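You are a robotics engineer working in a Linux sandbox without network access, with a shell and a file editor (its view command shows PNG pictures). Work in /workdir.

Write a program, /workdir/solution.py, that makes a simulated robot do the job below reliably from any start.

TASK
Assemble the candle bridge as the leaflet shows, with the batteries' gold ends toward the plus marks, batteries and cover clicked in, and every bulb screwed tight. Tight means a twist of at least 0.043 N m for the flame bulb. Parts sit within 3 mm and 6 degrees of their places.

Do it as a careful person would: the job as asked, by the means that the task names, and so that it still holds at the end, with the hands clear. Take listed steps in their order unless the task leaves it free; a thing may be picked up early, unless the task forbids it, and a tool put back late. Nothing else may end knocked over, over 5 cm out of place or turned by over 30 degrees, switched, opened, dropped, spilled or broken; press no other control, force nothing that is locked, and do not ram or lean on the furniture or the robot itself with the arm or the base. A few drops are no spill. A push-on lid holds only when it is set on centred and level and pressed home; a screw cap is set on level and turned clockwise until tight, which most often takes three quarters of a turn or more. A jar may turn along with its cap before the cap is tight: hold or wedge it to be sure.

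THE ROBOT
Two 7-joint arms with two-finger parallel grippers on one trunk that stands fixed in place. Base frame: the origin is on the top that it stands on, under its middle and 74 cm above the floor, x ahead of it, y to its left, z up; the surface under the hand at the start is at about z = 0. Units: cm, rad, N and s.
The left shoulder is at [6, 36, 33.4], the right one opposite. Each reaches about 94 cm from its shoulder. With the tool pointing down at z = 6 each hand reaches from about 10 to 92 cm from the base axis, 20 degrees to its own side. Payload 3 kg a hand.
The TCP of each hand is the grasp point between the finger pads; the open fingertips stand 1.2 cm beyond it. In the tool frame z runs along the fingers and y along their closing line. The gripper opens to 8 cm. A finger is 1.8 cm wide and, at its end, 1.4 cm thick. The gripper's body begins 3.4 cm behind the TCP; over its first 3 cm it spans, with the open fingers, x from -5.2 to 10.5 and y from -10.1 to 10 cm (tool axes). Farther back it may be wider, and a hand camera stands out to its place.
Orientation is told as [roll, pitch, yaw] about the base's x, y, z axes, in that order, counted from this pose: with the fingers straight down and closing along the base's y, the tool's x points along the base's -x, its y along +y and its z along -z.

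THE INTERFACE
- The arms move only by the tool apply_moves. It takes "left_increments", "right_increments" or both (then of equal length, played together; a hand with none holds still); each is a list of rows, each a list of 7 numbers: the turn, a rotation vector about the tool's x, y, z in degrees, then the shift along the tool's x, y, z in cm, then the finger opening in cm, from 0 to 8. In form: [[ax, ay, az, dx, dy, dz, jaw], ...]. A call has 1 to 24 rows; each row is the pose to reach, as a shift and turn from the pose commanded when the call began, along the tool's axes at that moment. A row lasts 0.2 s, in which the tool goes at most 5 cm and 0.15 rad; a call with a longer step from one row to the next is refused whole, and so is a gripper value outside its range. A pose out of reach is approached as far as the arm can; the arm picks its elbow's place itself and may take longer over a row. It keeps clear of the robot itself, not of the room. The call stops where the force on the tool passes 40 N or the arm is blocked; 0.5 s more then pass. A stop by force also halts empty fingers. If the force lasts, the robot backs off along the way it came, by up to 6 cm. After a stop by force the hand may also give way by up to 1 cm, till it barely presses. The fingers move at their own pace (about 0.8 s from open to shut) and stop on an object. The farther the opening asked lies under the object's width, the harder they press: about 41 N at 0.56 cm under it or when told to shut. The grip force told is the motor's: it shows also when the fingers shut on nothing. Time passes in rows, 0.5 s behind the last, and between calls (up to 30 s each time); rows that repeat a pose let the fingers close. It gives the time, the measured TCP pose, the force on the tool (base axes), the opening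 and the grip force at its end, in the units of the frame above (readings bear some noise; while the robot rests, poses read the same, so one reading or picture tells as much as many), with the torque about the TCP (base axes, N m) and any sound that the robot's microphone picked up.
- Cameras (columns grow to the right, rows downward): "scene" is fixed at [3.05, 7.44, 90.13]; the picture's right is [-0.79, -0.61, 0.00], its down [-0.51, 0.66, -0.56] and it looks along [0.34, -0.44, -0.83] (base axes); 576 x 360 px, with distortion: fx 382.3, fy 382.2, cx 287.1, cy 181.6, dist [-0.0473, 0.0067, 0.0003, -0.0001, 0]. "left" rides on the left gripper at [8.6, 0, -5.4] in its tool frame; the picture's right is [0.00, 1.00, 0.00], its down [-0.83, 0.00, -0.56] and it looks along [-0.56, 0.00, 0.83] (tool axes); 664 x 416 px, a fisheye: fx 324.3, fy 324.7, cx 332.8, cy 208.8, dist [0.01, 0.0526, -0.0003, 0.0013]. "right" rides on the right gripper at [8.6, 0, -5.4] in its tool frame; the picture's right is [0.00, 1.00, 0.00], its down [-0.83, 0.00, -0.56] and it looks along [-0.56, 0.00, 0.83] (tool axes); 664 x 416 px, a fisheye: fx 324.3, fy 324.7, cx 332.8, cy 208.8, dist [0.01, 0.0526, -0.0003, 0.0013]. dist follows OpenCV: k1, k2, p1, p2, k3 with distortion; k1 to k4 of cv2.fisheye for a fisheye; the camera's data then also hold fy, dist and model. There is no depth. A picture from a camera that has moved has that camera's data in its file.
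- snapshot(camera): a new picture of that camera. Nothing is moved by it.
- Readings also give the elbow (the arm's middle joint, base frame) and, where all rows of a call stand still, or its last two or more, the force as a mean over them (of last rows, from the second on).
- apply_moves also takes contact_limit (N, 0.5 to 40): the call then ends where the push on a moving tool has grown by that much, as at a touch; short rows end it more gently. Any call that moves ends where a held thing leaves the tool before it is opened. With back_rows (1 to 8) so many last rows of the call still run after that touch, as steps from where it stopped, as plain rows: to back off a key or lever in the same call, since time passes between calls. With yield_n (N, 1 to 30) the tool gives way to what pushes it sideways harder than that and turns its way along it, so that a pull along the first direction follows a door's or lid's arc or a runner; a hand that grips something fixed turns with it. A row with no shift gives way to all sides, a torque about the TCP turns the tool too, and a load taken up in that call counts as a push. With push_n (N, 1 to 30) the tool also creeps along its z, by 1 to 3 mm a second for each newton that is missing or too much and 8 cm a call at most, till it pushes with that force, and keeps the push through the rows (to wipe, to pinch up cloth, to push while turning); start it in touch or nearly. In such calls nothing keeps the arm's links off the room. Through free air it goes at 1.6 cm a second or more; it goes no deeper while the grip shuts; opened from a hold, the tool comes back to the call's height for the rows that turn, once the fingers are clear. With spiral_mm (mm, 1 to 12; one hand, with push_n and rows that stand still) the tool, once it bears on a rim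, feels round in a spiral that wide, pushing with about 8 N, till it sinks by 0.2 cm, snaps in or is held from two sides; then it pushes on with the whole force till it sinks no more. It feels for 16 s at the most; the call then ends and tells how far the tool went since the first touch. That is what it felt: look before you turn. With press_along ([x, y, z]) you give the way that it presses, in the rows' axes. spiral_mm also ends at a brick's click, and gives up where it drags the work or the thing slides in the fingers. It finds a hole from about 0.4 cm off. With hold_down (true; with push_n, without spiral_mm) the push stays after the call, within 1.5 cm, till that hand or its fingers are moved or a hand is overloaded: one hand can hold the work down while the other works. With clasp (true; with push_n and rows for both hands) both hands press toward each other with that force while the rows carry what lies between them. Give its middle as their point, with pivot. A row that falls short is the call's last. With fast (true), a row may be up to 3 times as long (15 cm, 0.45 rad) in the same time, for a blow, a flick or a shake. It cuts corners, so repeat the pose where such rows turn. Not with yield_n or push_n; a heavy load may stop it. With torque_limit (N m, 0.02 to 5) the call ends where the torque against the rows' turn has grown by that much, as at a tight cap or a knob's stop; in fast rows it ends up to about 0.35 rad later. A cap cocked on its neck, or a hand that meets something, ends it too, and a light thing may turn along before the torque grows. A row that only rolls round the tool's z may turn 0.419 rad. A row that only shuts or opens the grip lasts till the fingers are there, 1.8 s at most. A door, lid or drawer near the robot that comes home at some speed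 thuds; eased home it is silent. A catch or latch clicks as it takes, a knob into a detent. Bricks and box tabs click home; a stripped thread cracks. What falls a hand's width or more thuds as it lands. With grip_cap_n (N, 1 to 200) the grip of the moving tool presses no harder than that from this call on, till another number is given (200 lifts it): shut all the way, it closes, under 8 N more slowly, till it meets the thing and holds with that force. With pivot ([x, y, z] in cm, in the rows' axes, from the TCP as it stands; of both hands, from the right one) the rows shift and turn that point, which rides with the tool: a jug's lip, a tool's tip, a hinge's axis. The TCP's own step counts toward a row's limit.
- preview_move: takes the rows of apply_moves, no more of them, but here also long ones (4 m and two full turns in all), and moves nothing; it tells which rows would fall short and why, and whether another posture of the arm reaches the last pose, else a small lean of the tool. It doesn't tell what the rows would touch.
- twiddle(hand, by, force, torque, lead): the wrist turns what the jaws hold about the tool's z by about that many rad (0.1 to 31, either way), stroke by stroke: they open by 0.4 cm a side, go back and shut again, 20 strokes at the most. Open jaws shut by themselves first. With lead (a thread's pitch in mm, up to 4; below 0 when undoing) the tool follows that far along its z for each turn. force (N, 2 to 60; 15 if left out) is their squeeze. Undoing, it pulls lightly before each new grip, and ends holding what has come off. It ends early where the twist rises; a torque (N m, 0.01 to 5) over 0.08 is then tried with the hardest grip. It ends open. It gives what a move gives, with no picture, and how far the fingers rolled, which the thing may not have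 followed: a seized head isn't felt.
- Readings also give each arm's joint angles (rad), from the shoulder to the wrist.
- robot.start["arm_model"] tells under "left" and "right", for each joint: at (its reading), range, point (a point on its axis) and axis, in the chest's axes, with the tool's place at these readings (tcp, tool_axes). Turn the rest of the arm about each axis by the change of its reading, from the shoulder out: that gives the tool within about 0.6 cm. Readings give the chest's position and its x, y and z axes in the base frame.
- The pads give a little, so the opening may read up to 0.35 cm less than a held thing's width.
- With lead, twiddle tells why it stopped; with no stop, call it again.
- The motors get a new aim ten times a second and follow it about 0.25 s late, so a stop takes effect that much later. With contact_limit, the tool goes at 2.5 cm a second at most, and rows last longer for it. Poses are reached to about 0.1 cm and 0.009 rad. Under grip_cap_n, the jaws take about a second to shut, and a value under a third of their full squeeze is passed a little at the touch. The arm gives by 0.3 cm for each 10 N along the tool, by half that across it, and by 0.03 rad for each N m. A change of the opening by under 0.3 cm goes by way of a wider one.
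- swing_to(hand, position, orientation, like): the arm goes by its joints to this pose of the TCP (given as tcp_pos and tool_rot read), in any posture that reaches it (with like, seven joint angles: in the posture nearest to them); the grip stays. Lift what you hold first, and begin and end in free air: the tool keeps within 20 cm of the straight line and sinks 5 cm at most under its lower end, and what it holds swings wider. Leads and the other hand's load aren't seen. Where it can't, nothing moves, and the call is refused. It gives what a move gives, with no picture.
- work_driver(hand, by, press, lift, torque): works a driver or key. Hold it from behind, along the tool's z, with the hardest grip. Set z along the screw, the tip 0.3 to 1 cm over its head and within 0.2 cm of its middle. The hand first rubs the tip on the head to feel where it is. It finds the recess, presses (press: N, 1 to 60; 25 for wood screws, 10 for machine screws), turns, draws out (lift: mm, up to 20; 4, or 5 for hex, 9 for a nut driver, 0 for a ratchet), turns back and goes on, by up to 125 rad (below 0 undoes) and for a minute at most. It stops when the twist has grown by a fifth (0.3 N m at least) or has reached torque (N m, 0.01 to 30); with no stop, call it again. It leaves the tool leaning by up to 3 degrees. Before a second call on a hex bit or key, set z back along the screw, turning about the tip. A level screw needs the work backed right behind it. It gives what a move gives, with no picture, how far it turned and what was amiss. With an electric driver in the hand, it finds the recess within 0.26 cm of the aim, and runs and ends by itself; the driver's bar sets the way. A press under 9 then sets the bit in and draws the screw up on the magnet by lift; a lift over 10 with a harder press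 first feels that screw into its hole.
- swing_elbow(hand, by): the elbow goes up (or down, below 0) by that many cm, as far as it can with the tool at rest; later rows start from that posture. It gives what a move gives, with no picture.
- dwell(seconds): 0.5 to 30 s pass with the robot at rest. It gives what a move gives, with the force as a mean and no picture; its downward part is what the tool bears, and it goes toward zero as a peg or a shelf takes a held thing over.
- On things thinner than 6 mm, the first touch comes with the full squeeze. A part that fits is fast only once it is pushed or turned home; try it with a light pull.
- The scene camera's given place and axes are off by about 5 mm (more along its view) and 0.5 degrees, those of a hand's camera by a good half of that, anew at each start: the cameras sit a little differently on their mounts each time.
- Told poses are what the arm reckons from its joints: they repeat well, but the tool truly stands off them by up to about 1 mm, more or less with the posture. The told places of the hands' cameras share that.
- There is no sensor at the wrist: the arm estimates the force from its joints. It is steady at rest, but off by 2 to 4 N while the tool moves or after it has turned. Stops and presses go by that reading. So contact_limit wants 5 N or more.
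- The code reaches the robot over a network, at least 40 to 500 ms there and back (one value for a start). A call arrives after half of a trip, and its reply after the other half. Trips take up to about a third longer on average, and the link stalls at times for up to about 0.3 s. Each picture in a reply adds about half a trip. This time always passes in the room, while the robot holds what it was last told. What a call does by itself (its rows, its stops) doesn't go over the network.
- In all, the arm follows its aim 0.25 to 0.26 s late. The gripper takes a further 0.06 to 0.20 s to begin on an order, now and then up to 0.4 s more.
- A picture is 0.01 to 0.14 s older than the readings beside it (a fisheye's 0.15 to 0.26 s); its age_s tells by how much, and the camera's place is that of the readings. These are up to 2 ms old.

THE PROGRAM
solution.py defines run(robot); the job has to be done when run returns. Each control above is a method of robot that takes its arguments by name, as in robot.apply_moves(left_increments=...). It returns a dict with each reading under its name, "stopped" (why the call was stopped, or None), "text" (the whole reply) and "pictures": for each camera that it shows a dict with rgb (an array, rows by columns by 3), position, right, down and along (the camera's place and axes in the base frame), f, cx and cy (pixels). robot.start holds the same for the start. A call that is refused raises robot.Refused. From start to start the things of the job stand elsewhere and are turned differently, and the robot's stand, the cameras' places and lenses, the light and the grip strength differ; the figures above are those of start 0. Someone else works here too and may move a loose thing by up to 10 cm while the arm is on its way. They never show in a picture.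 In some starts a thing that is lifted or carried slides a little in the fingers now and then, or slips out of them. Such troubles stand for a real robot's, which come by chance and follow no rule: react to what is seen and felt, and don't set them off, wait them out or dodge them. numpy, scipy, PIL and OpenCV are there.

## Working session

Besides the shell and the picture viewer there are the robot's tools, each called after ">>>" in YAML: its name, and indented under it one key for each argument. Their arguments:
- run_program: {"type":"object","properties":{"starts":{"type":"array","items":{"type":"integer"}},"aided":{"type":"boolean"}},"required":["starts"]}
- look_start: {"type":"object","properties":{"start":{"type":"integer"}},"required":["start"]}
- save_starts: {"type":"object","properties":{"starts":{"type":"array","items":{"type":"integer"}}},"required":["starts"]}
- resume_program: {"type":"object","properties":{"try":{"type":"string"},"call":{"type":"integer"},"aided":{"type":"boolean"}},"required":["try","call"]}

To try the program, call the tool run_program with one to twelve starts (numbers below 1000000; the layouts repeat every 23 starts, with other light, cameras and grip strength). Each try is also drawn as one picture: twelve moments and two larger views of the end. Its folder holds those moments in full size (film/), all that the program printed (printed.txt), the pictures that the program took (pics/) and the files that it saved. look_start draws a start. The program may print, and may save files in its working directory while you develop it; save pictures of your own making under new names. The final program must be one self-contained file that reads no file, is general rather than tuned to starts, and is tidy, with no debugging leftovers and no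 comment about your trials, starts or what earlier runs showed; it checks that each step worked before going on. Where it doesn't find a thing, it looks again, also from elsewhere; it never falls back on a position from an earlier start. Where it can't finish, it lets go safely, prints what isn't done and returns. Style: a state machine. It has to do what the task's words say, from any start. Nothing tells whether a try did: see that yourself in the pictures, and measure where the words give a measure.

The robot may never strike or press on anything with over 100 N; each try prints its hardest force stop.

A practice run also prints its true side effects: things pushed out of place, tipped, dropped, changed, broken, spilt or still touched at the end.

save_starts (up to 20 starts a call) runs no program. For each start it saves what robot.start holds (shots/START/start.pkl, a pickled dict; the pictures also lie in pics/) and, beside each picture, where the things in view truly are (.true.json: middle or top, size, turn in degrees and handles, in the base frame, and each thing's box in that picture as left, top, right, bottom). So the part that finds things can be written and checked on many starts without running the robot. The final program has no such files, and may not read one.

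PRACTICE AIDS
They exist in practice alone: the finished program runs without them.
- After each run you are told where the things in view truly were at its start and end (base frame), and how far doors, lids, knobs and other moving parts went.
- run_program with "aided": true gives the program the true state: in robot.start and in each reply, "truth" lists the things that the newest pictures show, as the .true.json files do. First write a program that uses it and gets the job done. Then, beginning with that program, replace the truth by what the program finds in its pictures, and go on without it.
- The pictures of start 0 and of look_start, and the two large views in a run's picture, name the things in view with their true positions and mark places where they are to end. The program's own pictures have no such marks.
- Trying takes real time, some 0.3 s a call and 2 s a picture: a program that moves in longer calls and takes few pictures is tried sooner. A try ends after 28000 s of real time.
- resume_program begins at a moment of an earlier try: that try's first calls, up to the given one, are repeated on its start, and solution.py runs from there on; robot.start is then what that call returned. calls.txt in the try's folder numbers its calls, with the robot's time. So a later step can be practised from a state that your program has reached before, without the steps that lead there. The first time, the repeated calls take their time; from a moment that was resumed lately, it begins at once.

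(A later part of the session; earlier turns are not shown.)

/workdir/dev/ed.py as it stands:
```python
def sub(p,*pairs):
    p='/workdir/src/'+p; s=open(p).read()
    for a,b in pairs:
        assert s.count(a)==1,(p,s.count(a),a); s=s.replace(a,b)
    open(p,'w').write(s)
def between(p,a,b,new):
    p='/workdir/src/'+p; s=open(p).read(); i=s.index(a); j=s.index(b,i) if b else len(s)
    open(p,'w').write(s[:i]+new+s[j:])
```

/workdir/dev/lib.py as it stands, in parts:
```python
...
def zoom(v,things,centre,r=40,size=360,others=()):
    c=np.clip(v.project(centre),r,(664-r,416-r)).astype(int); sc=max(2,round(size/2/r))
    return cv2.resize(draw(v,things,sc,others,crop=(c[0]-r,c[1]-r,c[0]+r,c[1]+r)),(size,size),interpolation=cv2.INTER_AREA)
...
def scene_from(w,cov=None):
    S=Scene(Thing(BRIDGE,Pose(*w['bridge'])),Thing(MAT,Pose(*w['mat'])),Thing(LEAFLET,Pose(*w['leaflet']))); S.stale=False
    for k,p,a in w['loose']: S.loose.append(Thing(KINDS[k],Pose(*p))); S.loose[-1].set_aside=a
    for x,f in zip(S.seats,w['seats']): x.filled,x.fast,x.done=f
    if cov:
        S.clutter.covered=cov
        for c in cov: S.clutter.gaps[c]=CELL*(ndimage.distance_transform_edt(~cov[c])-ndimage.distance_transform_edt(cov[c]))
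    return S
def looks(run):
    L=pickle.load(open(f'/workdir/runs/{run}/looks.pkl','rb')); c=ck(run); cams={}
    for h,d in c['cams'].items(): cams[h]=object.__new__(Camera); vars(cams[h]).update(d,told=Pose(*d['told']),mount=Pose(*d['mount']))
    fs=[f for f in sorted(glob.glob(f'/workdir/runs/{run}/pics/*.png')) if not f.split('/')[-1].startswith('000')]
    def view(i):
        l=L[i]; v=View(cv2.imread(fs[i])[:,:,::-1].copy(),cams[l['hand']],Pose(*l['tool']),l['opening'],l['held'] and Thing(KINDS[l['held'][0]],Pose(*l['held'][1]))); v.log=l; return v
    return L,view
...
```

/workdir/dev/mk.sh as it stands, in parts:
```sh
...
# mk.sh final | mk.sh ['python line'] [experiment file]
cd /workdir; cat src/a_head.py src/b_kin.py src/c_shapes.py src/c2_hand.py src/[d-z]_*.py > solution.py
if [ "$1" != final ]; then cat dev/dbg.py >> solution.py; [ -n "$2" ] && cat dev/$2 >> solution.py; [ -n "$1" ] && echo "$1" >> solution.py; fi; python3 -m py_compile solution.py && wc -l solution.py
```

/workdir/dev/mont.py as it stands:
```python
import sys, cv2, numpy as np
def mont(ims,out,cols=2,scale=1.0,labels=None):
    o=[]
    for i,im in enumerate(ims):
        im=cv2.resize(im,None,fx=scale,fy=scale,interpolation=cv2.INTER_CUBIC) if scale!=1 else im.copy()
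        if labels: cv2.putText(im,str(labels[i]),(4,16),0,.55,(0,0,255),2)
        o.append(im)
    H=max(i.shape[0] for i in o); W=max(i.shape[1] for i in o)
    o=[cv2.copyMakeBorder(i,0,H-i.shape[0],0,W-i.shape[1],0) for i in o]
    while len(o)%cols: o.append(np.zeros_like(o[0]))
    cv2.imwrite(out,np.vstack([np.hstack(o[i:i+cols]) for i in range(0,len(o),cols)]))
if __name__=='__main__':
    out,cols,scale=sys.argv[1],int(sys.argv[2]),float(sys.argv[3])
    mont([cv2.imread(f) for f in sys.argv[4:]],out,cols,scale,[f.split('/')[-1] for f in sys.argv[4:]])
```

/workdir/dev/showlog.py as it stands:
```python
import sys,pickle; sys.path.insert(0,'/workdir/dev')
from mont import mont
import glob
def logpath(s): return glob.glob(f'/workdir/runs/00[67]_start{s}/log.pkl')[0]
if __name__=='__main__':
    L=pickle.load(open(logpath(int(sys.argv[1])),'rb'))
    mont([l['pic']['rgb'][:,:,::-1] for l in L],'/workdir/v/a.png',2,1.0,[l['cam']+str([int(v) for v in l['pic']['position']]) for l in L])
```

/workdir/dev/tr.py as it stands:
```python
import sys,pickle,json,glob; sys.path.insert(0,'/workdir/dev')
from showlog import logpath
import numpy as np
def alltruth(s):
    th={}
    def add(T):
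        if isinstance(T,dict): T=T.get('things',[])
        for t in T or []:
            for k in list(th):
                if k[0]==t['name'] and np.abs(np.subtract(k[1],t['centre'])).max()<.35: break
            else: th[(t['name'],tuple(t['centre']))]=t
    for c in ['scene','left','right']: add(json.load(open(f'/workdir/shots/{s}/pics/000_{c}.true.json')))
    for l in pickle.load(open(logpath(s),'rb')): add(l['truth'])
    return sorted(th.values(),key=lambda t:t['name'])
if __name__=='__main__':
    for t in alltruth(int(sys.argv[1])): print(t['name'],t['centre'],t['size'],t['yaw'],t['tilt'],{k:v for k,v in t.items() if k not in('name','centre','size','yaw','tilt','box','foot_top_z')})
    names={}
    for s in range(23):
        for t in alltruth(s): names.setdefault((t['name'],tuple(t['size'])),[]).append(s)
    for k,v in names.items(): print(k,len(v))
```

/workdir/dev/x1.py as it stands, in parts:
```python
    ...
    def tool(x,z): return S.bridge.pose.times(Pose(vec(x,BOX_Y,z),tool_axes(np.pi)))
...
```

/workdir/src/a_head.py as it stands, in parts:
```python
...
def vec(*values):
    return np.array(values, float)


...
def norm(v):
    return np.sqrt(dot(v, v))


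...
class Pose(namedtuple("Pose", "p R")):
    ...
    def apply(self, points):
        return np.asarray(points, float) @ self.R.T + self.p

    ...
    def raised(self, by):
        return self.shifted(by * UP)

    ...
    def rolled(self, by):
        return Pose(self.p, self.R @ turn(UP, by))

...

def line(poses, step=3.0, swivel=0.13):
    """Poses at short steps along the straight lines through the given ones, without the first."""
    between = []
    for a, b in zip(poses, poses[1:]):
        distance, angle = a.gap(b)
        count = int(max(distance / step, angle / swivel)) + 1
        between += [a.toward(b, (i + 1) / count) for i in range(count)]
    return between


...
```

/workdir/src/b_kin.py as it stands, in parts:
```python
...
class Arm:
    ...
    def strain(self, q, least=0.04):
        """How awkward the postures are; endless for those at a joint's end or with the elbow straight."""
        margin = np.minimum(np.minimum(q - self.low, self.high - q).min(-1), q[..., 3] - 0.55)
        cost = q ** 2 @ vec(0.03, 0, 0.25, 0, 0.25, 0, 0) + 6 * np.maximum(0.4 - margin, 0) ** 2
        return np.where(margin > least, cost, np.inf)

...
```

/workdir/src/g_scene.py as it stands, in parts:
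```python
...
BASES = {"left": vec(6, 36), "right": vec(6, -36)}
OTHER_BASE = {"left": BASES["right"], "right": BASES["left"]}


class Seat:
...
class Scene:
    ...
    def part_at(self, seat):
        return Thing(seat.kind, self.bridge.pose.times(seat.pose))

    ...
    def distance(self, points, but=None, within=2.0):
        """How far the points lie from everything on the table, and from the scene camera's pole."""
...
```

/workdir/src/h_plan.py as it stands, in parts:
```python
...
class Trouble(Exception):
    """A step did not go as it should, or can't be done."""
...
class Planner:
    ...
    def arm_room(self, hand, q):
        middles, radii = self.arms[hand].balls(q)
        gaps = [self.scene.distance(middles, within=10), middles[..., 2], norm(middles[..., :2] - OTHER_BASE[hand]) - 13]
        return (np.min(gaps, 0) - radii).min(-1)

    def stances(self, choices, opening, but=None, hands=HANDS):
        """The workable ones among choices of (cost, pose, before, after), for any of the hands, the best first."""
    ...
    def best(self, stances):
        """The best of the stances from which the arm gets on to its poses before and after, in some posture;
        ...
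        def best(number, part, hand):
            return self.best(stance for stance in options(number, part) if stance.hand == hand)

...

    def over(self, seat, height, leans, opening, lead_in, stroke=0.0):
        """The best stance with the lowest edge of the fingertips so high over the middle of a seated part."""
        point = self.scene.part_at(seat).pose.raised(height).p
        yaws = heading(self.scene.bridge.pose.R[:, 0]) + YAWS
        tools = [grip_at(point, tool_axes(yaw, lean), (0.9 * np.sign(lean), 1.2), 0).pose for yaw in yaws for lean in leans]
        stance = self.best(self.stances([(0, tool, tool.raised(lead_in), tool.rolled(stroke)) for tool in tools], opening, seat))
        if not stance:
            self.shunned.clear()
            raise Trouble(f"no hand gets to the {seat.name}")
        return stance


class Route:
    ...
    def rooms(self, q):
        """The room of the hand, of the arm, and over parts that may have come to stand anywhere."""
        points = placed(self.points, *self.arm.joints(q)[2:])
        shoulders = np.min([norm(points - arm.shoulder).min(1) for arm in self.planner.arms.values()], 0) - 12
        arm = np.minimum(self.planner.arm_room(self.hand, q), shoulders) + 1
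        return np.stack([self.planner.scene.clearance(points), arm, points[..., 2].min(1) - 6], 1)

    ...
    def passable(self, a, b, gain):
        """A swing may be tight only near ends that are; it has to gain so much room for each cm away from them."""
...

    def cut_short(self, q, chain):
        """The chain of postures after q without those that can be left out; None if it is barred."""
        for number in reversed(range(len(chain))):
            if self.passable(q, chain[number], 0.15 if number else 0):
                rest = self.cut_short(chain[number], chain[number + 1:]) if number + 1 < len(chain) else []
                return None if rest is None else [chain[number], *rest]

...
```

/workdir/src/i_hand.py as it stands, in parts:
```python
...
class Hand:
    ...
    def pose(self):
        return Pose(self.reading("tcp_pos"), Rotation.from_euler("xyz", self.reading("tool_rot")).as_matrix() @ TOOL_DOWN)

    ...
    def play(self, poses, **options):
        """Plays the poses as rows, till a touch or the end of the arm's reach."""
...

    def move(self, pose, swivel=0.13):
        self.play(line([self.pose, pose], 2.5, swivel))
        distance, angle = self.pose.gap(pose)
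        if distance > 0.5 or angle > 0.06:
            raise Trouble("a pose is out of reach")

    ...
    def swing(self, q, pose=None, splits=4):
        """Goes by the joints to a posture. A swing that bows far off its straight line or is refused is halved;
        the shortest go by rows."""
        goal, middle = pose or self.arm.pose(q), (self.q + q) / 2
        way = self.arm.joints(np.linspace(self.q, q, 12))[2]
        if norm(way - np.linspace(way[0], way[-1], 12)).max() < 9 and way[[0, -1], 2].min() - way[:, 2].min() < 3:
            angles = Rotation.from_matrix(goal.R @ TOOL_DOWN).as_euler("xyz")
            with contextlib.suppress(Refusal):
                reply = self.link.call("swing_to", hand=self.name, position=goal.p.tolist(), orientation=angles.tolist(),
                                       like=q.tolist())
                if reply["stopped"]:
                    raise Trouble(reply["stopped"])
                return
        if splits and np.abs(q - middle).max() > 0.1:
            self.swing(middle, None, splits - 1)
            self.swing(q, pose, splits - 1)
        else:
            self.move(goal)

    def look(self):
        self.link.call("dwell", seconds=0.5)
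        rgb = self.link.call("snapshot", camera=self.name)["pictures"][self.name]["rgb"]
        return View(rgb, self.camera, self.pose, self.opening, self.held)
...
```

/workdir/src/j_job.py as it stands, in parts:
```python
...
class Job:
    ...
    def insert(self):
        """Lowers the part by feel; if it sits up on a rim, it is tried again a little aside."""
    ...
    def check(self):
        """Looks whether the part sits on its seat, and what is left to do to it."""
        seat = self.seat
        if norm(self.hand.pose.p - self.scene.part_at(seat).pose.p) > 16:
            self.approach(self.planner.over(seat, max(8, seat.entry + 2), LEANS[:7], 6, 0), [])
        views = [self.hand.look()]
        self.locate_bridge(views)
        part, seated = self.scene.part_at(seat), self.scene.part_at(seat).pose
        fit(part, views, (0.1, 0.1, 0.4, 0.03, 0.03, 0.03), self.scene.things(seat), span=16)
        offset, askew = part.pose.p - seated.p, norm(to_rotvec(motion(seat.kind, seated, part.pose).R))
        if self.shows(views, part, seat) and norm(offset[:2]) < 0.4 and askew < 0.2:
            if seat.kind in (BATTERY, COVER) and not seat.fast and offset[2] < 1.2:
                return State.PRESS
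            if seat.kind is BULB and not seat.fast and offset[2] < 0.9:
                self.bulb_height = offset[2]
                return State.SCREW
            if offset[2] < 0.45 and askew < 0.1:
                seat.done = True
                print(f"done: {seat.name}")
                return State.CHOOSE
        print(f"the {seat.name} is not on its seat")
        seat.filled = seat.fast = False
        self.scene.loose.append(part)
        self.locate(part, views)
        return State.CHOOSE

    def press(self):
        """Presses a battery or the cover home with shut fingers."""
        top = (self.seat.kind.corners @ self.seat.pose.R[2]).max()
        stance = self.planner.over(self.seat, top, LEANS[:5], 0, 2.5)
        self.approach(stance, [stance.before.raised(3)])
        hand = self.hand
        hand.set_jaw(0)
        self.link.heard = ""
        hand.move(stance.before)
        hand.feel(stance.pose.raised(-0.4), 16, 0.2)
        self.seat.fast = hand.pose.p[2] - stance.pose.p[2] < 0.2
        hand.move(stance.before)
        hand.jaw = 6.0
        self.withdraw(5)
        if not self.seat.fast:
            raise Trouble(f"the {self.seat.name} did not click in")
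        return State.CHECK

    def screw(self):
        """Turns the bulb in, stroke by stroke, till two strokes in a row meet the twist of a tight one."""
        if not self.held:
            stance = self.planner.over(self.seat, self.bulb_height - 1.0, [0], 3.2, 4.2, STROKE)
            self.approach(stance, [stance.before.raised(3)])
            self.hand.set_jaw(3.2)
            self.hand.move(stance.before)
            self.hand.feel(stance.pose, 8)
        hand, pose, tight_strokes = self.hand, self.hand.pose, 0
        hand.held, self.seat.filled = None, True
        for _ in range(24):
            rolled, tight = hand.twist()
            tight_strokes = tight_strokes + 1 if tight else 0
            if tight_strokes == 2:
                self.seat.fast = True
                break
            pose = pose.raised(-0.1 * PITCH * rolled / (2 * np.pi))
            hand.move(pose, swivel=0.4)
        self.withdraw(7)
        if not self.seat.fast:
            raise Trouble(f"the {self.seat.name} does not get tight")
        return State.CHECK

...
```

```bash
cd /workdir; cat dev/dbg.py dev/lib.py dev/ed.py dev/t22.py dev/t23.py dev/ev.sh dev/st.py; ls dev runs
```

```text
# ==== dev hook ====
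import pickle,time,traceback
class D: n=0; truth=[]; f=open('dbg.txt','w',buffering=1); looks=[]; state=''; job=None; pics=0; t0=time.process_time()
def say(*a): print(*a,file=D.f)
def r2(v,n=2): return np.round(np.asarray(v,float),n).tolist()
_call=Link.call
def call(s,control,**a):
    D.n+=1
    try: r=_call(s,control,**a)
    except Trouble as e: D.n-=1; say(f' {control} REFUSED',str(e)[20:70],r2(a.get('position',0),1),r2(a.get('like',0))); raise
    h=a.get('hand') or a.get('camera') or ('left' if 'left_increments' in a else 'right' if 'right_increments' in a else D.job.hand.name)
    if control=='snapshot': D.truth=r.get('truth') or []; D.pics+=1; say(f' #{D.n} snap {len(D.looks)}',[l for l in r['text'].split('\n') if 'heard' in l] or '')
    else:
        ex=[l[:110] for l in r['text'].split('\n') if not l.startswith(('left_','right_','chest','clock','left joints','right joints','stops so','stopped in','strokes'))]
        if control!='dwell' or ex: say(f" #{D.n} {control[:5]}{'*'*('contact_limit' in a)} {h[0]} t={r['clock']:.0f} p={r[h+'_tcp_pos']} r={r2(r[h+'_tool_rot'])} F={r[h+'_contact_force']} o={r[h+'_opening']} g={r[h+'_gripper_force']}",r2(r[h+'_joint angles'],1) if control=='swing_to' else '',ex or '')
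    return r
Link.call=call
_look=Hand.look
def look(s):
    v=_look(s); J=D.job
    D.looks.append(dict(n=D.n,state=D.state,hand=s.name,tool=tuple(v.tool),opening=v.opening,truth=D.truth,mount=tuple(s.camera.mount),held=s.held and (s.held.kind.name,tuple(s.held.pose)),seat=J.seat and J.scene.seats.index(J.seat),world=world_of(J)))
    return v
Hand.look=look
def world_of(J):
    S=J.scene
    return S and dict(bridge=tuple(S.bridge.pose),mat=tuple(S.mat.pose),leaflet=tuple(S.leaflet.pose),loose=[(p.kind.name,tuple(p.pose),p.set_aside) for p in S.loose],seats=[(x.filled,x.fast,x.done) for x in S.seats])
TN={'battery':'battery','cover':'battery cover','drip ring':'drip ring','sleeve':'candle sleeve','bulb':'flame bulb','bridge':'candle bridge'}
def err(kind,pose):
    p=pose.raised(7.4).p if kind is BRIDGE else pose.p
    T=[t for t in D.truth if t['name']==TN[kind.name]]
    if not T: return ''
    t=min(T,key=lambda t:norm(vec(*t['centre'])-p)); return f"err={r2(p-t['centre'])} tilt={t['tilt']}"+(f" yaw={np.degrees(heading(pose.R[:,0])):.1f}/{t['yaw']}" if kind is BRIDGE else '')
_shows=Job.shows
def shows(s,views,thing,*but):
    e=evidence(thing,views,s.scene.things(thing,*but)) or 0
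    say(f'   {thing.kind.name} ev={e:.2f} p={r2(thing.pose.p)} ax={r2(thing.axis)}',err(thing.kind,thing.pose),('off='+str(r2(thing.pose.p-s.scene.part_at(but[0]).pose.p))) if but else ''); return _shows(s,views,thing,*but)
Job.shows=shows
_agree=agreement
def agreement(thing,views,others):
    a=_agree(thing,views,others); say(f'   bridge agree={a:.2f} p={r2(thing.pose.p)}',err(thing.kind,thing.pose)); return a
_held=Job.locate_held
def held(s,view):
    _held(s,view); g=s.transfer.grip.pose.inverse(); v=View(view.rgb,view.camera,Pose(np.zeros(3),np.eye(3)),view.opening)
    say(f'   held d={r2(s.held.pose.p-g.p)} rot={r2(to_rotvec(s.held.pose.R@g.R.T))} ev={evidence(s.held,[v],[]) or 0:.2f} ag={_agree(s.held,[v],[]):.2f}',err(s.held.kind,view.tool.times(s.held.pose)))
Job.locate_held=held
_step=Job.step
def step(s,state):
    D.job=s; D.state=state.name; say(f"{state.name} {s.seat.name if s.seat else ''} cpu={time.process_time()-D.t0:.0f}")
    if state.name=='CHOOSE':
        S=s.scene; pickle.dump(dict(world=world_of(s),cams={h:(vars(x.camera)|dict(told=tuple(x.camera.told),mount=tuple(x.camera.mount))) for h,x in s.hands.items()},cov=S.clutter.covered,start={k:v for k,v in s.link.robot.start.items() if k!='pictures'},jaw={h:x.jaw for h,x in s.hands.items()},hand=s.hand.name,middle=s.middle),open(f'ck{D.n}.pkl','wb'))
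    try: r=_step(s,state)
    except Trouble as e: say('  TROUBLE',e); raise
    except Exception: say(traceback.format_exc()); raise
    finally: pickle.dump(D.looks,open('looks.pkl','wb'))
    if state.name=='CHOOSE' and r.name=='LOOK':
        t=s.transfer; say(f"   {t.pick.hand} cost={t.cost:.1f} {t.part.kind.name} at {r2(t.part.pose.p,1)} grip={[g is t.grip for g in GRIPS[t.part.kind]].index(True)} {'seat' if t.seat else 'ASIDE'}")
    if state.name=='CHOOSE' and D.stop and s.seat and s.scene.seats.index(s.seat)>=D.stop: return State.FINISH
    return r
Job.step=step
D.stop=0
D.resume=None; D.exp=None
def restored(robot,run,n):
    c=pickle.load(open(f'/workdir/runs/{run}/ck{n}.pkl','rb')); D.n=n
    class R:
        Refused=robot.Refused
        def __getattr__(s,k): return getattr(robot,k)
    r=R(); r.start={**c['start'],**{k:v for k,v in robot.dwell(seconds=0.5).items() if k!='pictures'},'pictures':{h:None for h in HANDS}}; D.n+=1
    init=Camera.__init__; Camera.__init__=lambda *a:None; J=Job(r); Camera.__init__=init
    for h,d in c['cams'].items(): vars(J.hands[h].camera).update(d,told=Pose(*d['told']),mount=Pose(*d['mount'])); J.hands[h].jaw=c['jaw'][h]
    K={k.name:k for k in (COVER,BATTERY,SLEEVE,RING,BULB)}; w=c['world']
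    S=Scene(Thing(BRIDGE,Pose(*w['bridge'])),Thing(MAT,Pose(*w['mat'])),Thing(LEAFLET,Pose(*w['leaflet']))); S.stale=False
    for k,p,a in w['loose']: S.loose.append(Thing(K[k],Pose(*p))); S.loose[-1].set_aside=a
    for x,f in zip(S.seats,w['seats']): x.filled,x.fast,x.done=f
    S.clutter.covered=cov=c['cov']
    for k in cov: S.clutter.gaps[k]=CELL*(ndimage.distance_transform_edt(~cov[k])-ndimage.distance_transform_edt(cov[k]))
    J.scene=S; J.planner=Planner(S,{h:x.arm for h,x in J.hands.items()}); J.hand=J.hands[c['hand']]; J.middle=c['middle']; J.surveys=1; D.job=J
    return J
def run(robot):
    if not D.resume: return Job(robot).run()
    J=restored(robot,*D.resume)
    if D.exp:
        try: D.exp(J)
        except Exception: say(traceback.format_exc()); raise
        finally: pickle.dump(D.looks,open('looks.pkl','wb'))
    else:
        sv=Job.survey
        def once(s): Job.survey=sv; return State.CHOOSE
        Job.survey=once; J.run()
import sys,glob,pickle,time,json; sys.path.insert(0,'/workdir/dev')
for f in sorted(glob.glob('/workdir/src/*.py'),key=lambda f:f.split('/')[-1].replace('_','0')): exec(compile(open(f).read(),f,'exec'))
from mont import mont
from showlog import logpath
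from tr import alltruth
np.set_printoptions(precision=3,suppress=True,linewidth=170)
def toolpose(r,h): return Pose(vec(*r[h+'_tcp_pos']),Rotation.from_euler('xyz',r[h+'_tool_rot']).as_matrix()@TOOL_DOWN)
def views(path,cams=None,tint=True):
    L=pickle.load(open(path,'rb')); cams={} if cams is None else cams; V=[]
    for l in L:
        h=l['cam']; t=toolpose(l['reply'],h)
        if h not in cams: cams[h]=Camera(l['pic'],t)
        v=View(l['pic']['rgb'],cams[h],t,l['reply'][h+'_opening']); v.hand=h; v.tag=l.get('tag',''); V.append(v)
        if tint: cams[h].tints.append(table_tint(v.rgb))
    return V,cams
def draw(v,things,sc=2,others=(),crop=None,gam=.7):
    im=cv2.resize((255*(v.rgb[:,:,::-1]/255.)**gam).astype(np.uint8),None,fx=sc,fy=sc,interpolation=cv2.INTER_CUBIC)
    for t in things:
        f=t if isinstance(t,Trace) else trace(v,t,[o for o in others if o is not t],3)
        if not f: continue
        pl,st=f.match(np.zeros(len(f.points)),1.)
        for p,e,s in zip(f.pixels,pl,st): cv2.circle(im,tuple(np.round(((p+.5)*sc-.5)*8).astype(int).tolist()),8,(0,255,0) if abs(e)<.6 and s>.15 else (0,0,255),-1,cv2.LINE_AA,3)
    if crop: im=im[crop[1]*sc:crop[3]*sc,crop[0]*sc:crop[2]*sc]
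    return im
def survey(s):
    V,cams=views(logpath(s)); m,b=pickle.load(open(f'/workdir/dev/cal{s}.pkl','rb'))
    for h in cams: cams[h].mount=Pose(*m[h])
    return V,cams,Thing(BRIDGE,Pose(*b))
def zoom(v,things,centre,r=40,size=360,others=()):
    c=np.clip(v.project(centre),r,(664-r,416-r)).astype(int); sc=max(2,round(size/2/r))
    return cv2.resize(draw(v,things,sc,others,crop=(c[0]-r,c[1]-r,c[0]+r,c[1]+r)),(size,size),interpolation=cv2.INTER_AREA)
KINDS={k.name:k for k in (COVER,BATTERY,SLEEVE,RING,BULB)}
def world(s):
    m,l,P,cov=pickle.load(open(f'/workdir/dev/world{s}.pkl','rb'))
    return Thing(MAT,Pose(*m)),Thing(LEAFLET,Pose(*l)),[Thing(KINDS[k],Pose(*p)) for k,p in P],cov
def ck(run,n=None):
    fs=sorted(glob.glob(f'/workdir/runs/{run}/ck*.pkl'),key=lambda f:int(f.split('ck')[-1][:-4]))
    return pickle.load(open(fs[-1] if n is None else [f for f in fs if int(f.split('ck')[-1][:-4])<=n][-1],'rb'))
def scene_from(w,cov=None):
    S=Scene(Thing(BRIDGE,Pose(*w['bridge'])),Thing(MAT,Pose(*w['mat'])),Thing(LEAFLET,Pose(*w['leaflet']))); S.stale=False
    for k,p,a in w['loose']: S.loose.append(Thing(KINDS[k],Pose(*p))); S.loose[-1].set_aside=a
    for x,f in zip(S.seats,w['seats']): x.filled,x.fast,x.done=f
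    if cov:
        S.clutter.covered=cov
        for c in cov: S.clutter.gaps[c]=CELL*(ndimage.distance_transform_edt(~cov[c])-ndimage.distance_transform_edt(cov[c]))
    return S
def looks(run):
    L=pickle.load(open(f'/workdir/runs/{run}/looks.pkl','rb')); c=ck(run); cams={}
    for h,d in c['cams'].items(): cams[h]=object.__new__(Camera); vars(cams[h]).update(d,told=Pose(*d['told']),mount=Pose(*d['mount']))
    fs=[f for f in sorted(glob.glob(f'/workdir/runs/{run}/pics/*.png')) if not f.split('/')[-1].startswith('000')]
    def view(i):
        l=L[i]; v=View(cv2.imread(fs[i])[:,:,::-1].copy(),cams[l['hand']],Pose(*l['tool']),l['opening'],l['held'] and Thing(KINDS[l['held'][0]],Pose(*l['held'][1]))); v.log=l; return v
    return L,view
def planner_from(run,n=None):
    c=ck(run,n); d=c['start']; S=scene_from(c['world'],c['cov']); ch=Pose(np.array(d['chest position']),np.array(d['chest axes']).T)
    return S,Planner(S,{h:Arm(d['arm_model'][h],ch) for h in HANDS})
def sub(p,*pairs):
    p='/workdir/src/'+p; s=open(p).read()
    for a,b in pairs:
        assert s.count(a)==1,(p,s.count(a),a); s=s.replace(a,b)
    open(p,'w').write(s)
def between(p,a,b,new):
    p='/workdir/src/'+p; s=open(p).read(); i=s.index(a); j=s.index(b,i) if b else len(s)
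    open(p,'w').write(s[:i]+new+s[j:])
exec(open('/workdir/dev/lib.py').read()); import os
def scene_of(s):
    d=pickle.load(open(f'/workdir/shots/{s}/start.pkl','rb')); ch=Pose(np.array(d['chest position']),np.array(d['chest axes']).T)
    A={h:Arm(d['arm_model'][h],ch) for h in HANDS}; m,l,P,cov=world(s); b=Thing(BRIDGE,Pose(*pickle.load(open(f'/workdir/dev/cal{s}.pkl','rb'))[1]))
    S=Scene(b,m,l); S.loose=P; S.clutter.covered=cov
    for c in cov: S.clutter.gaps[c]=CELL*(ndimage.distance_transform_edt(~cov[c])-ndimage.distance_transform_edt(cov[c]))
    return S,Planner(S,A)
tl=lambda st:int(np.degrees(np.arccos(-st.pose.R[2,2].clip(-1,1))))
def show(t): return '%s%.1f(%d/%d%s)'%(t.pick.hand[0],t.cost,tl(t.pick),tl(t.place),(' z%.1f'%t.place.pose.p[2])*(t.part.kind is COVER)+'~'*bool(t.grip.aside)+''.join(c for c,st in zip('pP',(t.pick,t.place)) if abs(st.q[4])>1.8))
def far(st,ends): return next(g for g in (Pl.along(st.hand,st.q,st.pose,e) for e in ends) if g is not None)
def trip(t):
    h=t.pick.hand; o=''; pts=np.vstack([PALM_POINTS,finger_points(t.grip.width+1)]); q=Q[h]
    for st,held in ((t.pick,0),(t.place,1)):
        g=far(st,[st.before.raised(5),st.before.raised(3),st.before] if held else [st.pose.backed(d) for d in (13,10,7,4)])
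        t0=time.time(); r=Route(Pl,h,q,g,np.vstack([pts,t.grip.pose.local(t.part.kind.hull)]) if held else pts).find(); TT[0]+=time.time()-t0
        if r is None: o+='!route%d'%held; pickle.dump((s,h,q,g,t.grip.pose.local(t.part.kind.hull) if held else np.zeros((0,3)),t.grip.width,[x.filled for x in S.seats],[(p.kind.name,tuple(p.pose)) for p in S.loose]),open('/tmp/fail%d_%d.pkl'%(s,len(hops)),'wb'))
        else: hops.append(len(r))
        q=far(st,[st.pose.raised(d) for d in (6,4.8,3.6,2)]+[st.after])
        if not held: S.loose.remove(t.part)
    S.loose.append(t.part); Q[h]=g; return o
if __name__=='__main__':
  for s in map(int,sys.argv[1:]):
    S,Pl=scene_of(s); out=''; t0=time.time(); last=None; Q={h:Pl.arms[h].at for h in HANDS}; hops=[]; TT=[0]
    for seat in S.seats[:int(os.environ.get('N',18))]:
        if seat.kind is not last: out+=' |'+seat.kind.name[:3]; last=seat.kind
        while True:
            t=Pl.next_transfer(seat); to=t and t.seat
            if t: out+=trip(t)
            if to or not t: break
            out+=' [%s %s]'%(t.part.kind.name[:3],show(t)); t.part.pose=t.place.pose.times(t.grip.pose.inverse()); t.part.set_aside+=1
        if t: out+=' '+(show(t) if t.cost>2 else t.pick.hand[0]); S.loose.remove(t.part)
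        else: out+=' NONE'
        seat.filled=True
    print(s,'%.0fs'%(time.time()-t0),'%.0fs'%TT[0],np.bincount(hops)[1:],out,flush=True)
__name__='x'; exec(open('/workdir/dev/t22.py').read())
def blame(pose,pts,but):
    P=pose.apply(pts); c=S.clearance(P[:,None],but); i=c.argmin(); w=[t.kind.name for t in (*S.things(but,S.leaflet),*S.keep_out) if abs(t.distance(P[i:i+1])[0]-c[i])<1e-6]
    return '%.2f %s %s'%(c[i],w or ('z%.1f'%P[i,2]),pts[i].round(0))
def diag(choices,but):
    best=[]
    for n,g in enumerate(GRIPS[kind]):
        ch=[c for c in choices(g) if np.isfinite(tilt_cost(c[1].R))]
        if not ch: continue
        op=g.width+1+2*abs(g.aside)*bool(but)
        pts=np.vstack([finger_points(op),PALM_POINTS]); room=S.clearance(placed(pts,*stacked([c[1] for c in ch])),but); i=room.argmax()
        st=Pl.stances(ch,op,but); ok=[h for h in HANDS if Pl.best([s for s in st if s.hand==h])]
        best.append((room[i],n,(room>.05).sum(),len(st),ok,int(np.degrees(np.arccos(-ch[i][1].R[2,2].clip(-1,1)))),blame(ch[i][1],pts,but)))
    for b in sorted(best,key=lambda b:-b[0])[:2]: print('     ',*b[1:])
    print('      ok:',{h:[b[1] for b in best if h in b[4]] for h in HANDS})
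for a in sys.argv[1:]:
    s,k=map(int,a.split(':')); S,Pl=scene_of(s); seat=S.seats[k]; kind=seat.kind
    for x in S.seats[:k]: x.filled=True
    S.loose=[p for p in S.loose if any(x.kind is p.kind for x in S.seats[k:])]
    print(a,seat.name,'radii',[int(norm(S.part_at(seat).pose.p[:2]-b)) for b in BASES.values()]); 
    diag(lambda g:place_choices(kind,Pl.seat_goals(seat),g),None)
    for p in S.loose:
        if p.kind is kind and not Pl.transfer([p],Pl.seat_goals(seat)):
            print('   part',S.mat.pose.local(p.pose.p).round(1),p.axis.round(1),[int(norm(p.pose.p[:2]-b)) for b in BASES.values()],len(S.free_spots(p))); diag(lambda g:pick_choices(p,g,72),p)
#!/bin/bash
# ev.sh RUN : condensed log (no plain moves)
awk '/^SURVEY/{s=1;print;next} /^[A-Z]/{s=0} {if(!s||$0!~/^ #/)print}' /workdir/runs/$1/dbg.txt | grep -v "snap [0-9]\|^ #.* $\|twidd\|heard: snap" | sed 's/ g=[0-9.]*//; s/, /,/g; s/ cpu=.*//; s/ tilt=0//' | cut -c1-${2:-160}
import re,sys,glob,collections,numpy as np
A=collections.defaultdict(list)
for f in sorted(sum((glob.glob(f'/workdir/runs/{r}*/dbg.txt') for r in sys.argv[1:]),[])):
    st=''; run=f.split('/')[-2]; ins=collections.Counter(); ev=[]
    for l in open(f):
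        if re.match('[A-Z]+ ',l):
            st=l.split()[0]; seat=' '.join(l.split()[1:-1]); kind=seat.split(' at')[0]; cpu=l.split('=')[-1].strip()
            if st=='INSERT': ins[seat]+=1
            if st=='SURVEY' and seat: ev.append('survey@'+seat)
        m=re.match(r'   held d=(\[.*?\]) rot=(\[.*?\]) ev=(\S+) ag=(\S+)',l)
        if m:
            d,r=np.array(eval(m[1])),np.array(eval(m[2])); A['held',kind].append((float(m[3]),float(m[4])))
            if np.abs(d).max()>.2 or np.abs(r).max()>.05: ev.append(f'{st[:2]}:{seat}:d{d.round(1).tolist()}r{r[1]}')
        m=re.match(r'   (\D+) ev=(\S+) p=',l)
        if m: A[st,m[1]].append((float(m[2]),0))
        m=re.match(r'   bridge agree=(\S+)',l)
        if m: A['bridge',kind].append((float(m[1]),0))
        if 'TROUBLE' in l: ev.append('T:'+seat+':'+l[10:45].strip())
    print(run,'cpu',cpu,{k:v for k,v in ins.items() if v>1},*dict.fromkeys(ev),sep=' | ')
if len(sys.argv)>1:
  for k in sorted(A):
    a=np.array(A[k]); print(k,len(a),np.sort(a[:,0])[:4],np.median(a[:,0]).round(2),*((np.sort(a[:,1])[:4],np.median(a[:,1]).round(2)) if k[0]=='held' else ()))
dev:
ba.pkl
ba.py
ba2.py
ba3.py
ba4.py
cal0.pkl
cal1.pkl
cal10.pkl
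cal11.pkl
cal12.pkl
cal13.pkl
cal14.pkl
cal15.pkl
cal16.pkl
cal17.pkl
cal18.pkl
cal19.pkl
cal2.pkl
cal20.pkl
cal21.pkl
cal22.pkl
cal3.pkl
cal4.pkl
cal5.pkl
cal6.pkl
cal7.pkl
cal8.pkl
cal9.pkl
cam.py
col.py
dbg.py
e1.py
e10.py
e11.py
e12.py
e13.py
e14.py
e2.py
e3.py
e4.py
e5.py
e6.py
e7.py
e8.py
e9.py
ed.py
ev.sh
lg.sh
lib.py
mk.sh
mont.py
mounts.pkl
ortho.py
pad.py
pad2.py
pad3.py
rect.py
showlog.py
sl.py
st.py
t1.py
t10.py
t11.py
t12.py
t13.py
t14.py
t15.py
t16.py
t17.py
t18.py
t19.py
t2.py
t20.py
t21.py
t22.py
t23.py
t24.py
t25.py
t26.py
t27.py
t28.py
t29.py
t3.py
t30.py
t31.py
t4.py
t5.py
t6.py
t7.py
t8.py
t9.py
tr.py
world0.pkl
world1.pkl
world10.pkl
world11.pkl
world12.pkl
world13.pkl
world14.pkl
world15.pkl
world16.pkl
world17.pkl
world18.pkl
world19.pkl
world2.pkl
world20.pkl
world21.pkl
world22.pkl
world3.pkl
world4.pkl
world5.pkl
world6.pkl
world7.pkl
world8.pkl
world9.pkl
x1.py
xl.py
xlib.py

runs:
003_start21
004_start11
005_start21
006_start0
006_start1
006_start10
006_start11
006_start2
006_start3
006_start4
006_start5
006_start6
006_start7
006_start8
006_start9
007_start12
007_start13
007_start14
007_start15
007_start16
007_start17
007_start18
007_start19
007_start20
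007_start21
007_start22
008_start20
009_start20
010_start20
011_start20
012_start20
013_start20
014_start20
015_start15
015_start20
015_start3
016_start20
017_start20
018_start2
018_start20
019_start20
020_start20
021_start1
021_start20
021_start9
022_start9
023_start9
024_start9
025_start9
026_start1
026_start2
026_start20
026_start9
```

```bash
cd /workdir; cat > /tmp/e1.py <<'EOF'
import sys; sys.path.insert(0,'/workdir/dev')
from ed import *
between('h_plan.py','    def cut_short(self','', '''    def crossing(self, a, b):
        """The postures, if any, by way of which the arm gets from a to b; None if there are none."""
        if self.passable(a, b, 0.15):
            return []
        tries = (a + b) / 2 + self.random.normal(size=(100, 7)) * np.linspace(0.05, 0.7, 100)[:, None]
        roomy = tries[(self.rooms(tries) > 1.8).all(1) & np.isfinite(self.arm.strain(tries))]
        return next(([q] for q in roomy if self.passable(a, q, 0.15) and self.passable(q, b, 0.15)), None)

    def cut_short(self, q, chain):
        """The chain of postures after q without those that can be left out; None if it is barred."""
        for number in reversed(range(len(chain))):
            if self.passable(q, chain[number], 0.15 if number else 0):
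                rest = self.cut_short(chain[number], chain[number + 1:]) if number + 1 < len(chain) else []
                return None if rest is None else [chain[number], *rest]

    def find(self):
        start, goal = self.ends
        if self.passable(start, goal, 0.15):
            return [goal]
        for ascent in (self.rise, self.climb, self.climb, self.climb):
            up, down = [start, *ascent(start)], [goal, *ascent(goal)]
            crossing = self.crossing(up[-1], down[-1])
            route = crossing is not None and self.cut_short(start, [*up[1:], *crossing, *down[::-1]])
            if route:
                return route
''')
sub('h_plan.py',
('''        gaps = [self.scene.distance(middles, within=10), middles[..., 2], norm(middles[..., :2] - OTHER_BASE[hand]) - 13]
''','''        gaps = [self.scene.distance(middles, within=10), middles[..., 2], norm(middles[..., :2] - OTHER_BASE[hand]) - 13,
                norm(middles - OTHER_SHOULDER[hand]) - vec(11, 11, 11, 11, 11, 8.5, 8.5)]
'''),
('(0.9 * np.sign(lean), 1.2)','(-0.9 * np.sign(lean), 1.2)'),
('''    def over(self, seat, height, leans, opening, lead_in, stroke=0.0):
        """The best stance with the lowest edge of the fingertips so high over the middle of a seated part."""
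''','''    def over(self, seat, hand, height, leans, opening, lead_in, stroke=0.0):
        """The best stance, by choice of the given hand, with the lowest edge of the fingertips so high over the
        middle of a seated part."""
'''),
('''        stance = self.best(self.stances([(0, tool, tool.raised(lead_in), tool.rolled(stroke)) for tool in tools], opening, seat))
''','''        stances = self.stances([(0, tool, tool.raised(lead_in), tool.rolled(stroke)) for tool in tools], opening, seat)
        stance = self.best(sorted((s._replace(cost=s.cost + 0.7 * (s.hand != hand)) for s in stances), key=lambda s: s.cost))
'''))
sub('g_scene.py',('''OTHER_BASE = {"left": BASES["right"], "right": BASES["left"]}
''','''OTHER_BASE = {"left": BASES["right"], "right": BASES["left"]}
OTHER_SHOULDER = {"left": vec(12.1, -32.6, 33.4), "right": vec(12.1, 32.6, 33.4)}   # while that arm is parked
'''))
sub('i_hand.py',
('''    def move(self, pose, swivel=0.13):
        self.play(line([self.pose, pose], 2.5, swivel))
''','''    def move(self, pose):
        self.play(line([self.pose, pose], 2.5))
'''),
('''        else:
            self.move(goal)
''','''        else:
            self.move(goal)
            if np.abs(self.q - q).max() > 0.5:
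                raise Trouble("the arm does not get into the posture")
'''))
sub('a_head.py',('def line(poses, step=3.0, swivel=0.13):','def line(poses, step=3.0):'),('angle / swivel','angle / 0.135'))
sub('j_job.py',
('hand.move(pose, swivel=0.4)','hand.move(pose)'),
('self.planner.over(seat, max(8','self.planner.over(seat, self.hand.name, max(8'),
('self.planner.over(self.seat, top,','self.planner.over(self.seat, self.hand.name, top,'),
('self.planner.over(self.seat, self.bulb_height','self.planner.over(self.seat, self.hand.name, self.bulb_height'),
('self.seat.fast = hand.pose.p[2] - stance.pose.p[2] < 0.2','self.seat.fast = "snap" in self.link.heard or hand.pose.p[2] - stance.pose.p[2] < 0.2'),
)
EOF
python3 /tmp/e1.py; grep -n "swivel" src/* dev/*.py | head; cat dev/t31.py; grep -h -B3 -A3 "heard" runs/026_start9/dbg.txt | cut -c1-200 | head -40
```

```text
from lib import *
ims=[]
for run,seats in (('026_start9',(17,7,9)),('026_start2',(15,6,12))):
  L,view=looks(run)
  for s in seats:
    idx=[i for i,l in enumerate(L) if l['seat']==s and l['held']]; i=idx[2]; v=view(i); k,p=L[idx[0]]['held']
    t=Thing(KINDS[k],Pose(*p)); ft=View(v.rgb,v.camera,Pose(np.zeros(3),np.eye(3)),v.opening)
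    ims.append(zoom(ft,[t],t.pose.p,80,480))
cv2.imwrite('/workdir/v/a.png',np.vstack([np.hstack(ims[:3]),np.hstack(ims[3:])]))
 #58 swing l t=101 p=[36.83, -12.74, 10.56] r=[0.0, 0.0, -3.12] F=[2.4, -2.9, -1.3] o=8.0 g=0.1 [1.0, 0.4, 0.0, 2.1, -0.0, 0.6, -2.1] 
 #59 apply l t=103 p=[36.83, -12.73, 10.55] r=[0.0, 0.0, -3.12] F=[4.4, -3.9, -1.1] o=0.0 g=27.8  
 #60 apply l t=104 p=[36.84, -12.81, 7.7] r=[-0.0, -0.0, -3.11] F=[3.1, -3.4, -0.4] o=0.0 g=27.0  
 #61 apply* l t=108 p=[36.77, -12.84, 4.93] r=[0.0, 0.01, -3.12] F=[0.3, 2.5, 4.7] o=0.0 g=27.0  ['heard: snap']
 #62 apply l t=110 p=[36.71, -12.87, 7.31] r=[0.01, -0.01, -3.12] F=[0.0, 1.4, -1.1] o=0.0 g=27.6  
 #63 apply l t=112 p=[36.67, -12.87, 12.34] r=[0.0, -0.01, -3.11] F=[1.1, -1.2, -2.4] o=5.96 g=0.0  
CHECK battery at -3 cm cpu=16
--
 #94 swing r t=155 p=[36.61, -7.15, 10.57] r=[0.0, 0.0, -3.12] F=[1.0, -0.3, -0.9] o=5.55 g=0.1 [0.7, 0.1, 0.0, 2.7, -0.0, 0.4, -2.4] 
 #95 apply r t=158 p=[36.66, -7.17, 10.56] r=[-0.0, -0.0, -3.12] F=[0.9, 0.3, -0.9] o=0.0 g=0.1  
 #96 apply r t=159 p=[36.56, -7.2, 7.6] r=[0.0, 0.0, -3.11] F=[0.6, -0.9, 0.2] o=0.0 g=0.0  
 #97 apply* r t=163 p=[36.72, -7.16, 5.03] r=[-0.0, -0.0, -3.12] F=[0.0, -2.0, 7.4] o=0.0 g=0.2  ['heard: snap']
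 #98 apply r t=164 p=[36.55, -7.22, 7.27] r=[-0.0, -0.0, -3.12] F=[0.2, 1.1, -1.8] o=0.0 g=0.0  
 #99 apply r t=165 p=[36.53, -7.16, 12.25] r=[0.0, 0.01, -3.12] F=[0.4, 1.2, -0.1] o=5.98 g=0.1  
CHECK battery at +3 cm cpu=18
--
 #137 swing r t=225 p=[37.33, -10.23, 10.76] r=[0.0, -0.26, -3.13] F=[0.4, 0.7, -0.1] o=5.98 g=0.1 [0.3, 0.1, 0.3, 2.6, 0.2, 0.7, -2.7] 
 #138 apply r t=228 p=[37.35, -10.25, 10.76] r=[0.0, -0.26, -3.13] F=[0.5, 0.9, 0.2] o=0.0 g=23.4  
 #139 apply r t=229 p=[37.48, -10.11, 7.71] r=[-0.0, -0.26, -3.13] F=[0.4, 1.1, 0.8] o=0.0 g=23.5  
 #140 apply* r t=232 p=[37.38, -10.22, 5.75] r=[0.0, -0.26, -3.13] F=[0.3, -0.1, 1.0] o=0.0 g=23.2  ['heard: snap']
 #141 apply r t=233 p=[37.32, -10.21, 7.68] r=[0.0, -0.26, -3.13] F=[0.1, 0.1, -1.7] o=0.0 g=23.2  
 #142 apply r t=235 p=[37.23, -10.23, 12.73] r=[0.0, -0.26, -3.13] F=[0.2, -0.3, -1.6] o=6.01 g=0.1  
  TROUBLE the cover at +0 cm did not click in
```

```bash
cd /workdir/dev; export OMP_NUM_THREADS=1 OPENBLAS_NUM_THREADS=1; cat > t32.py <<'EOF'
from lib import *
ims=[]
for run,s in (('026_start9',17),('026_start1',14)):
    L,view=looks(run)
    idx=[i for i,l in enumerate(L) if l['seat']==s]
    print([(i,L[i]['state']) for i in idx])
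    li=[i for i in idx if L[i]['state']=='LOOK'][-1]; hi=[i for i in idx if L[i]['held']][2]; ci=[i for i in idx if L[i]['state']=='CHECK'][-1]
    v=view(li); T=[t for t in L[li]['truth'] if t['name']=='flame bulb']; t=min(T,key=lambda t:norm(vec(*t['centre'])-v.tool.p)); print(t)
    ims.append(zoom(v,[],vec(*t['centre']),50,500))
    v=view(hi); ims.append(zoom(v,[],v.tool.apply([0,0,.4]),85,500))
    v=view(ci); S=scene_from(L[ci]['world']); ims.append(zoom(v,[],S.part_at(S.seats[s]).pose.p,50,500))
cv2.imwrite('/workdir/v/a.png',np.vstack([np.hstack(ims[:3]),np.hstack(ims[3:])]))
EOF
python3 t32.py
```

```text
[(120, 'LOOK'), (121, 'LOOK'), (122, 'PICK'), (123, 'ALIGN'), (124, 'ALIGN'), (125, 'ALIGN'), (126, 'ALIGN'), (127, 'ALIGN'), (128, 'ALIGN'), (129, 'ALIGN'), (130, 'ALIGN'), (131, 'CHECK'), (132, 'CHECK')]
{'name': 'flame bulb', 'centre': [28.4, 9.9, 2.6], 'size': [2.0, 2.0, 5.2], 'yaw': -56.0, 'tilt': 0, 'foot_top_z': [0.0, 5.2]}
[(149, 'LOOK'), (150, 'LOOK'), (151, 'PICK'), (152, 'ALIGN'), (153, 'ALIGN'), (154, 'CHECK')]
{'name': 'flame bulb', 'centre': [48.3, -1.4, 2.6], 'size': [2.0, 2.0, 5.2], 'yaw': 171.0, 'tilt': 0, 'foot_top_z': [0.0, 5.2]}
```

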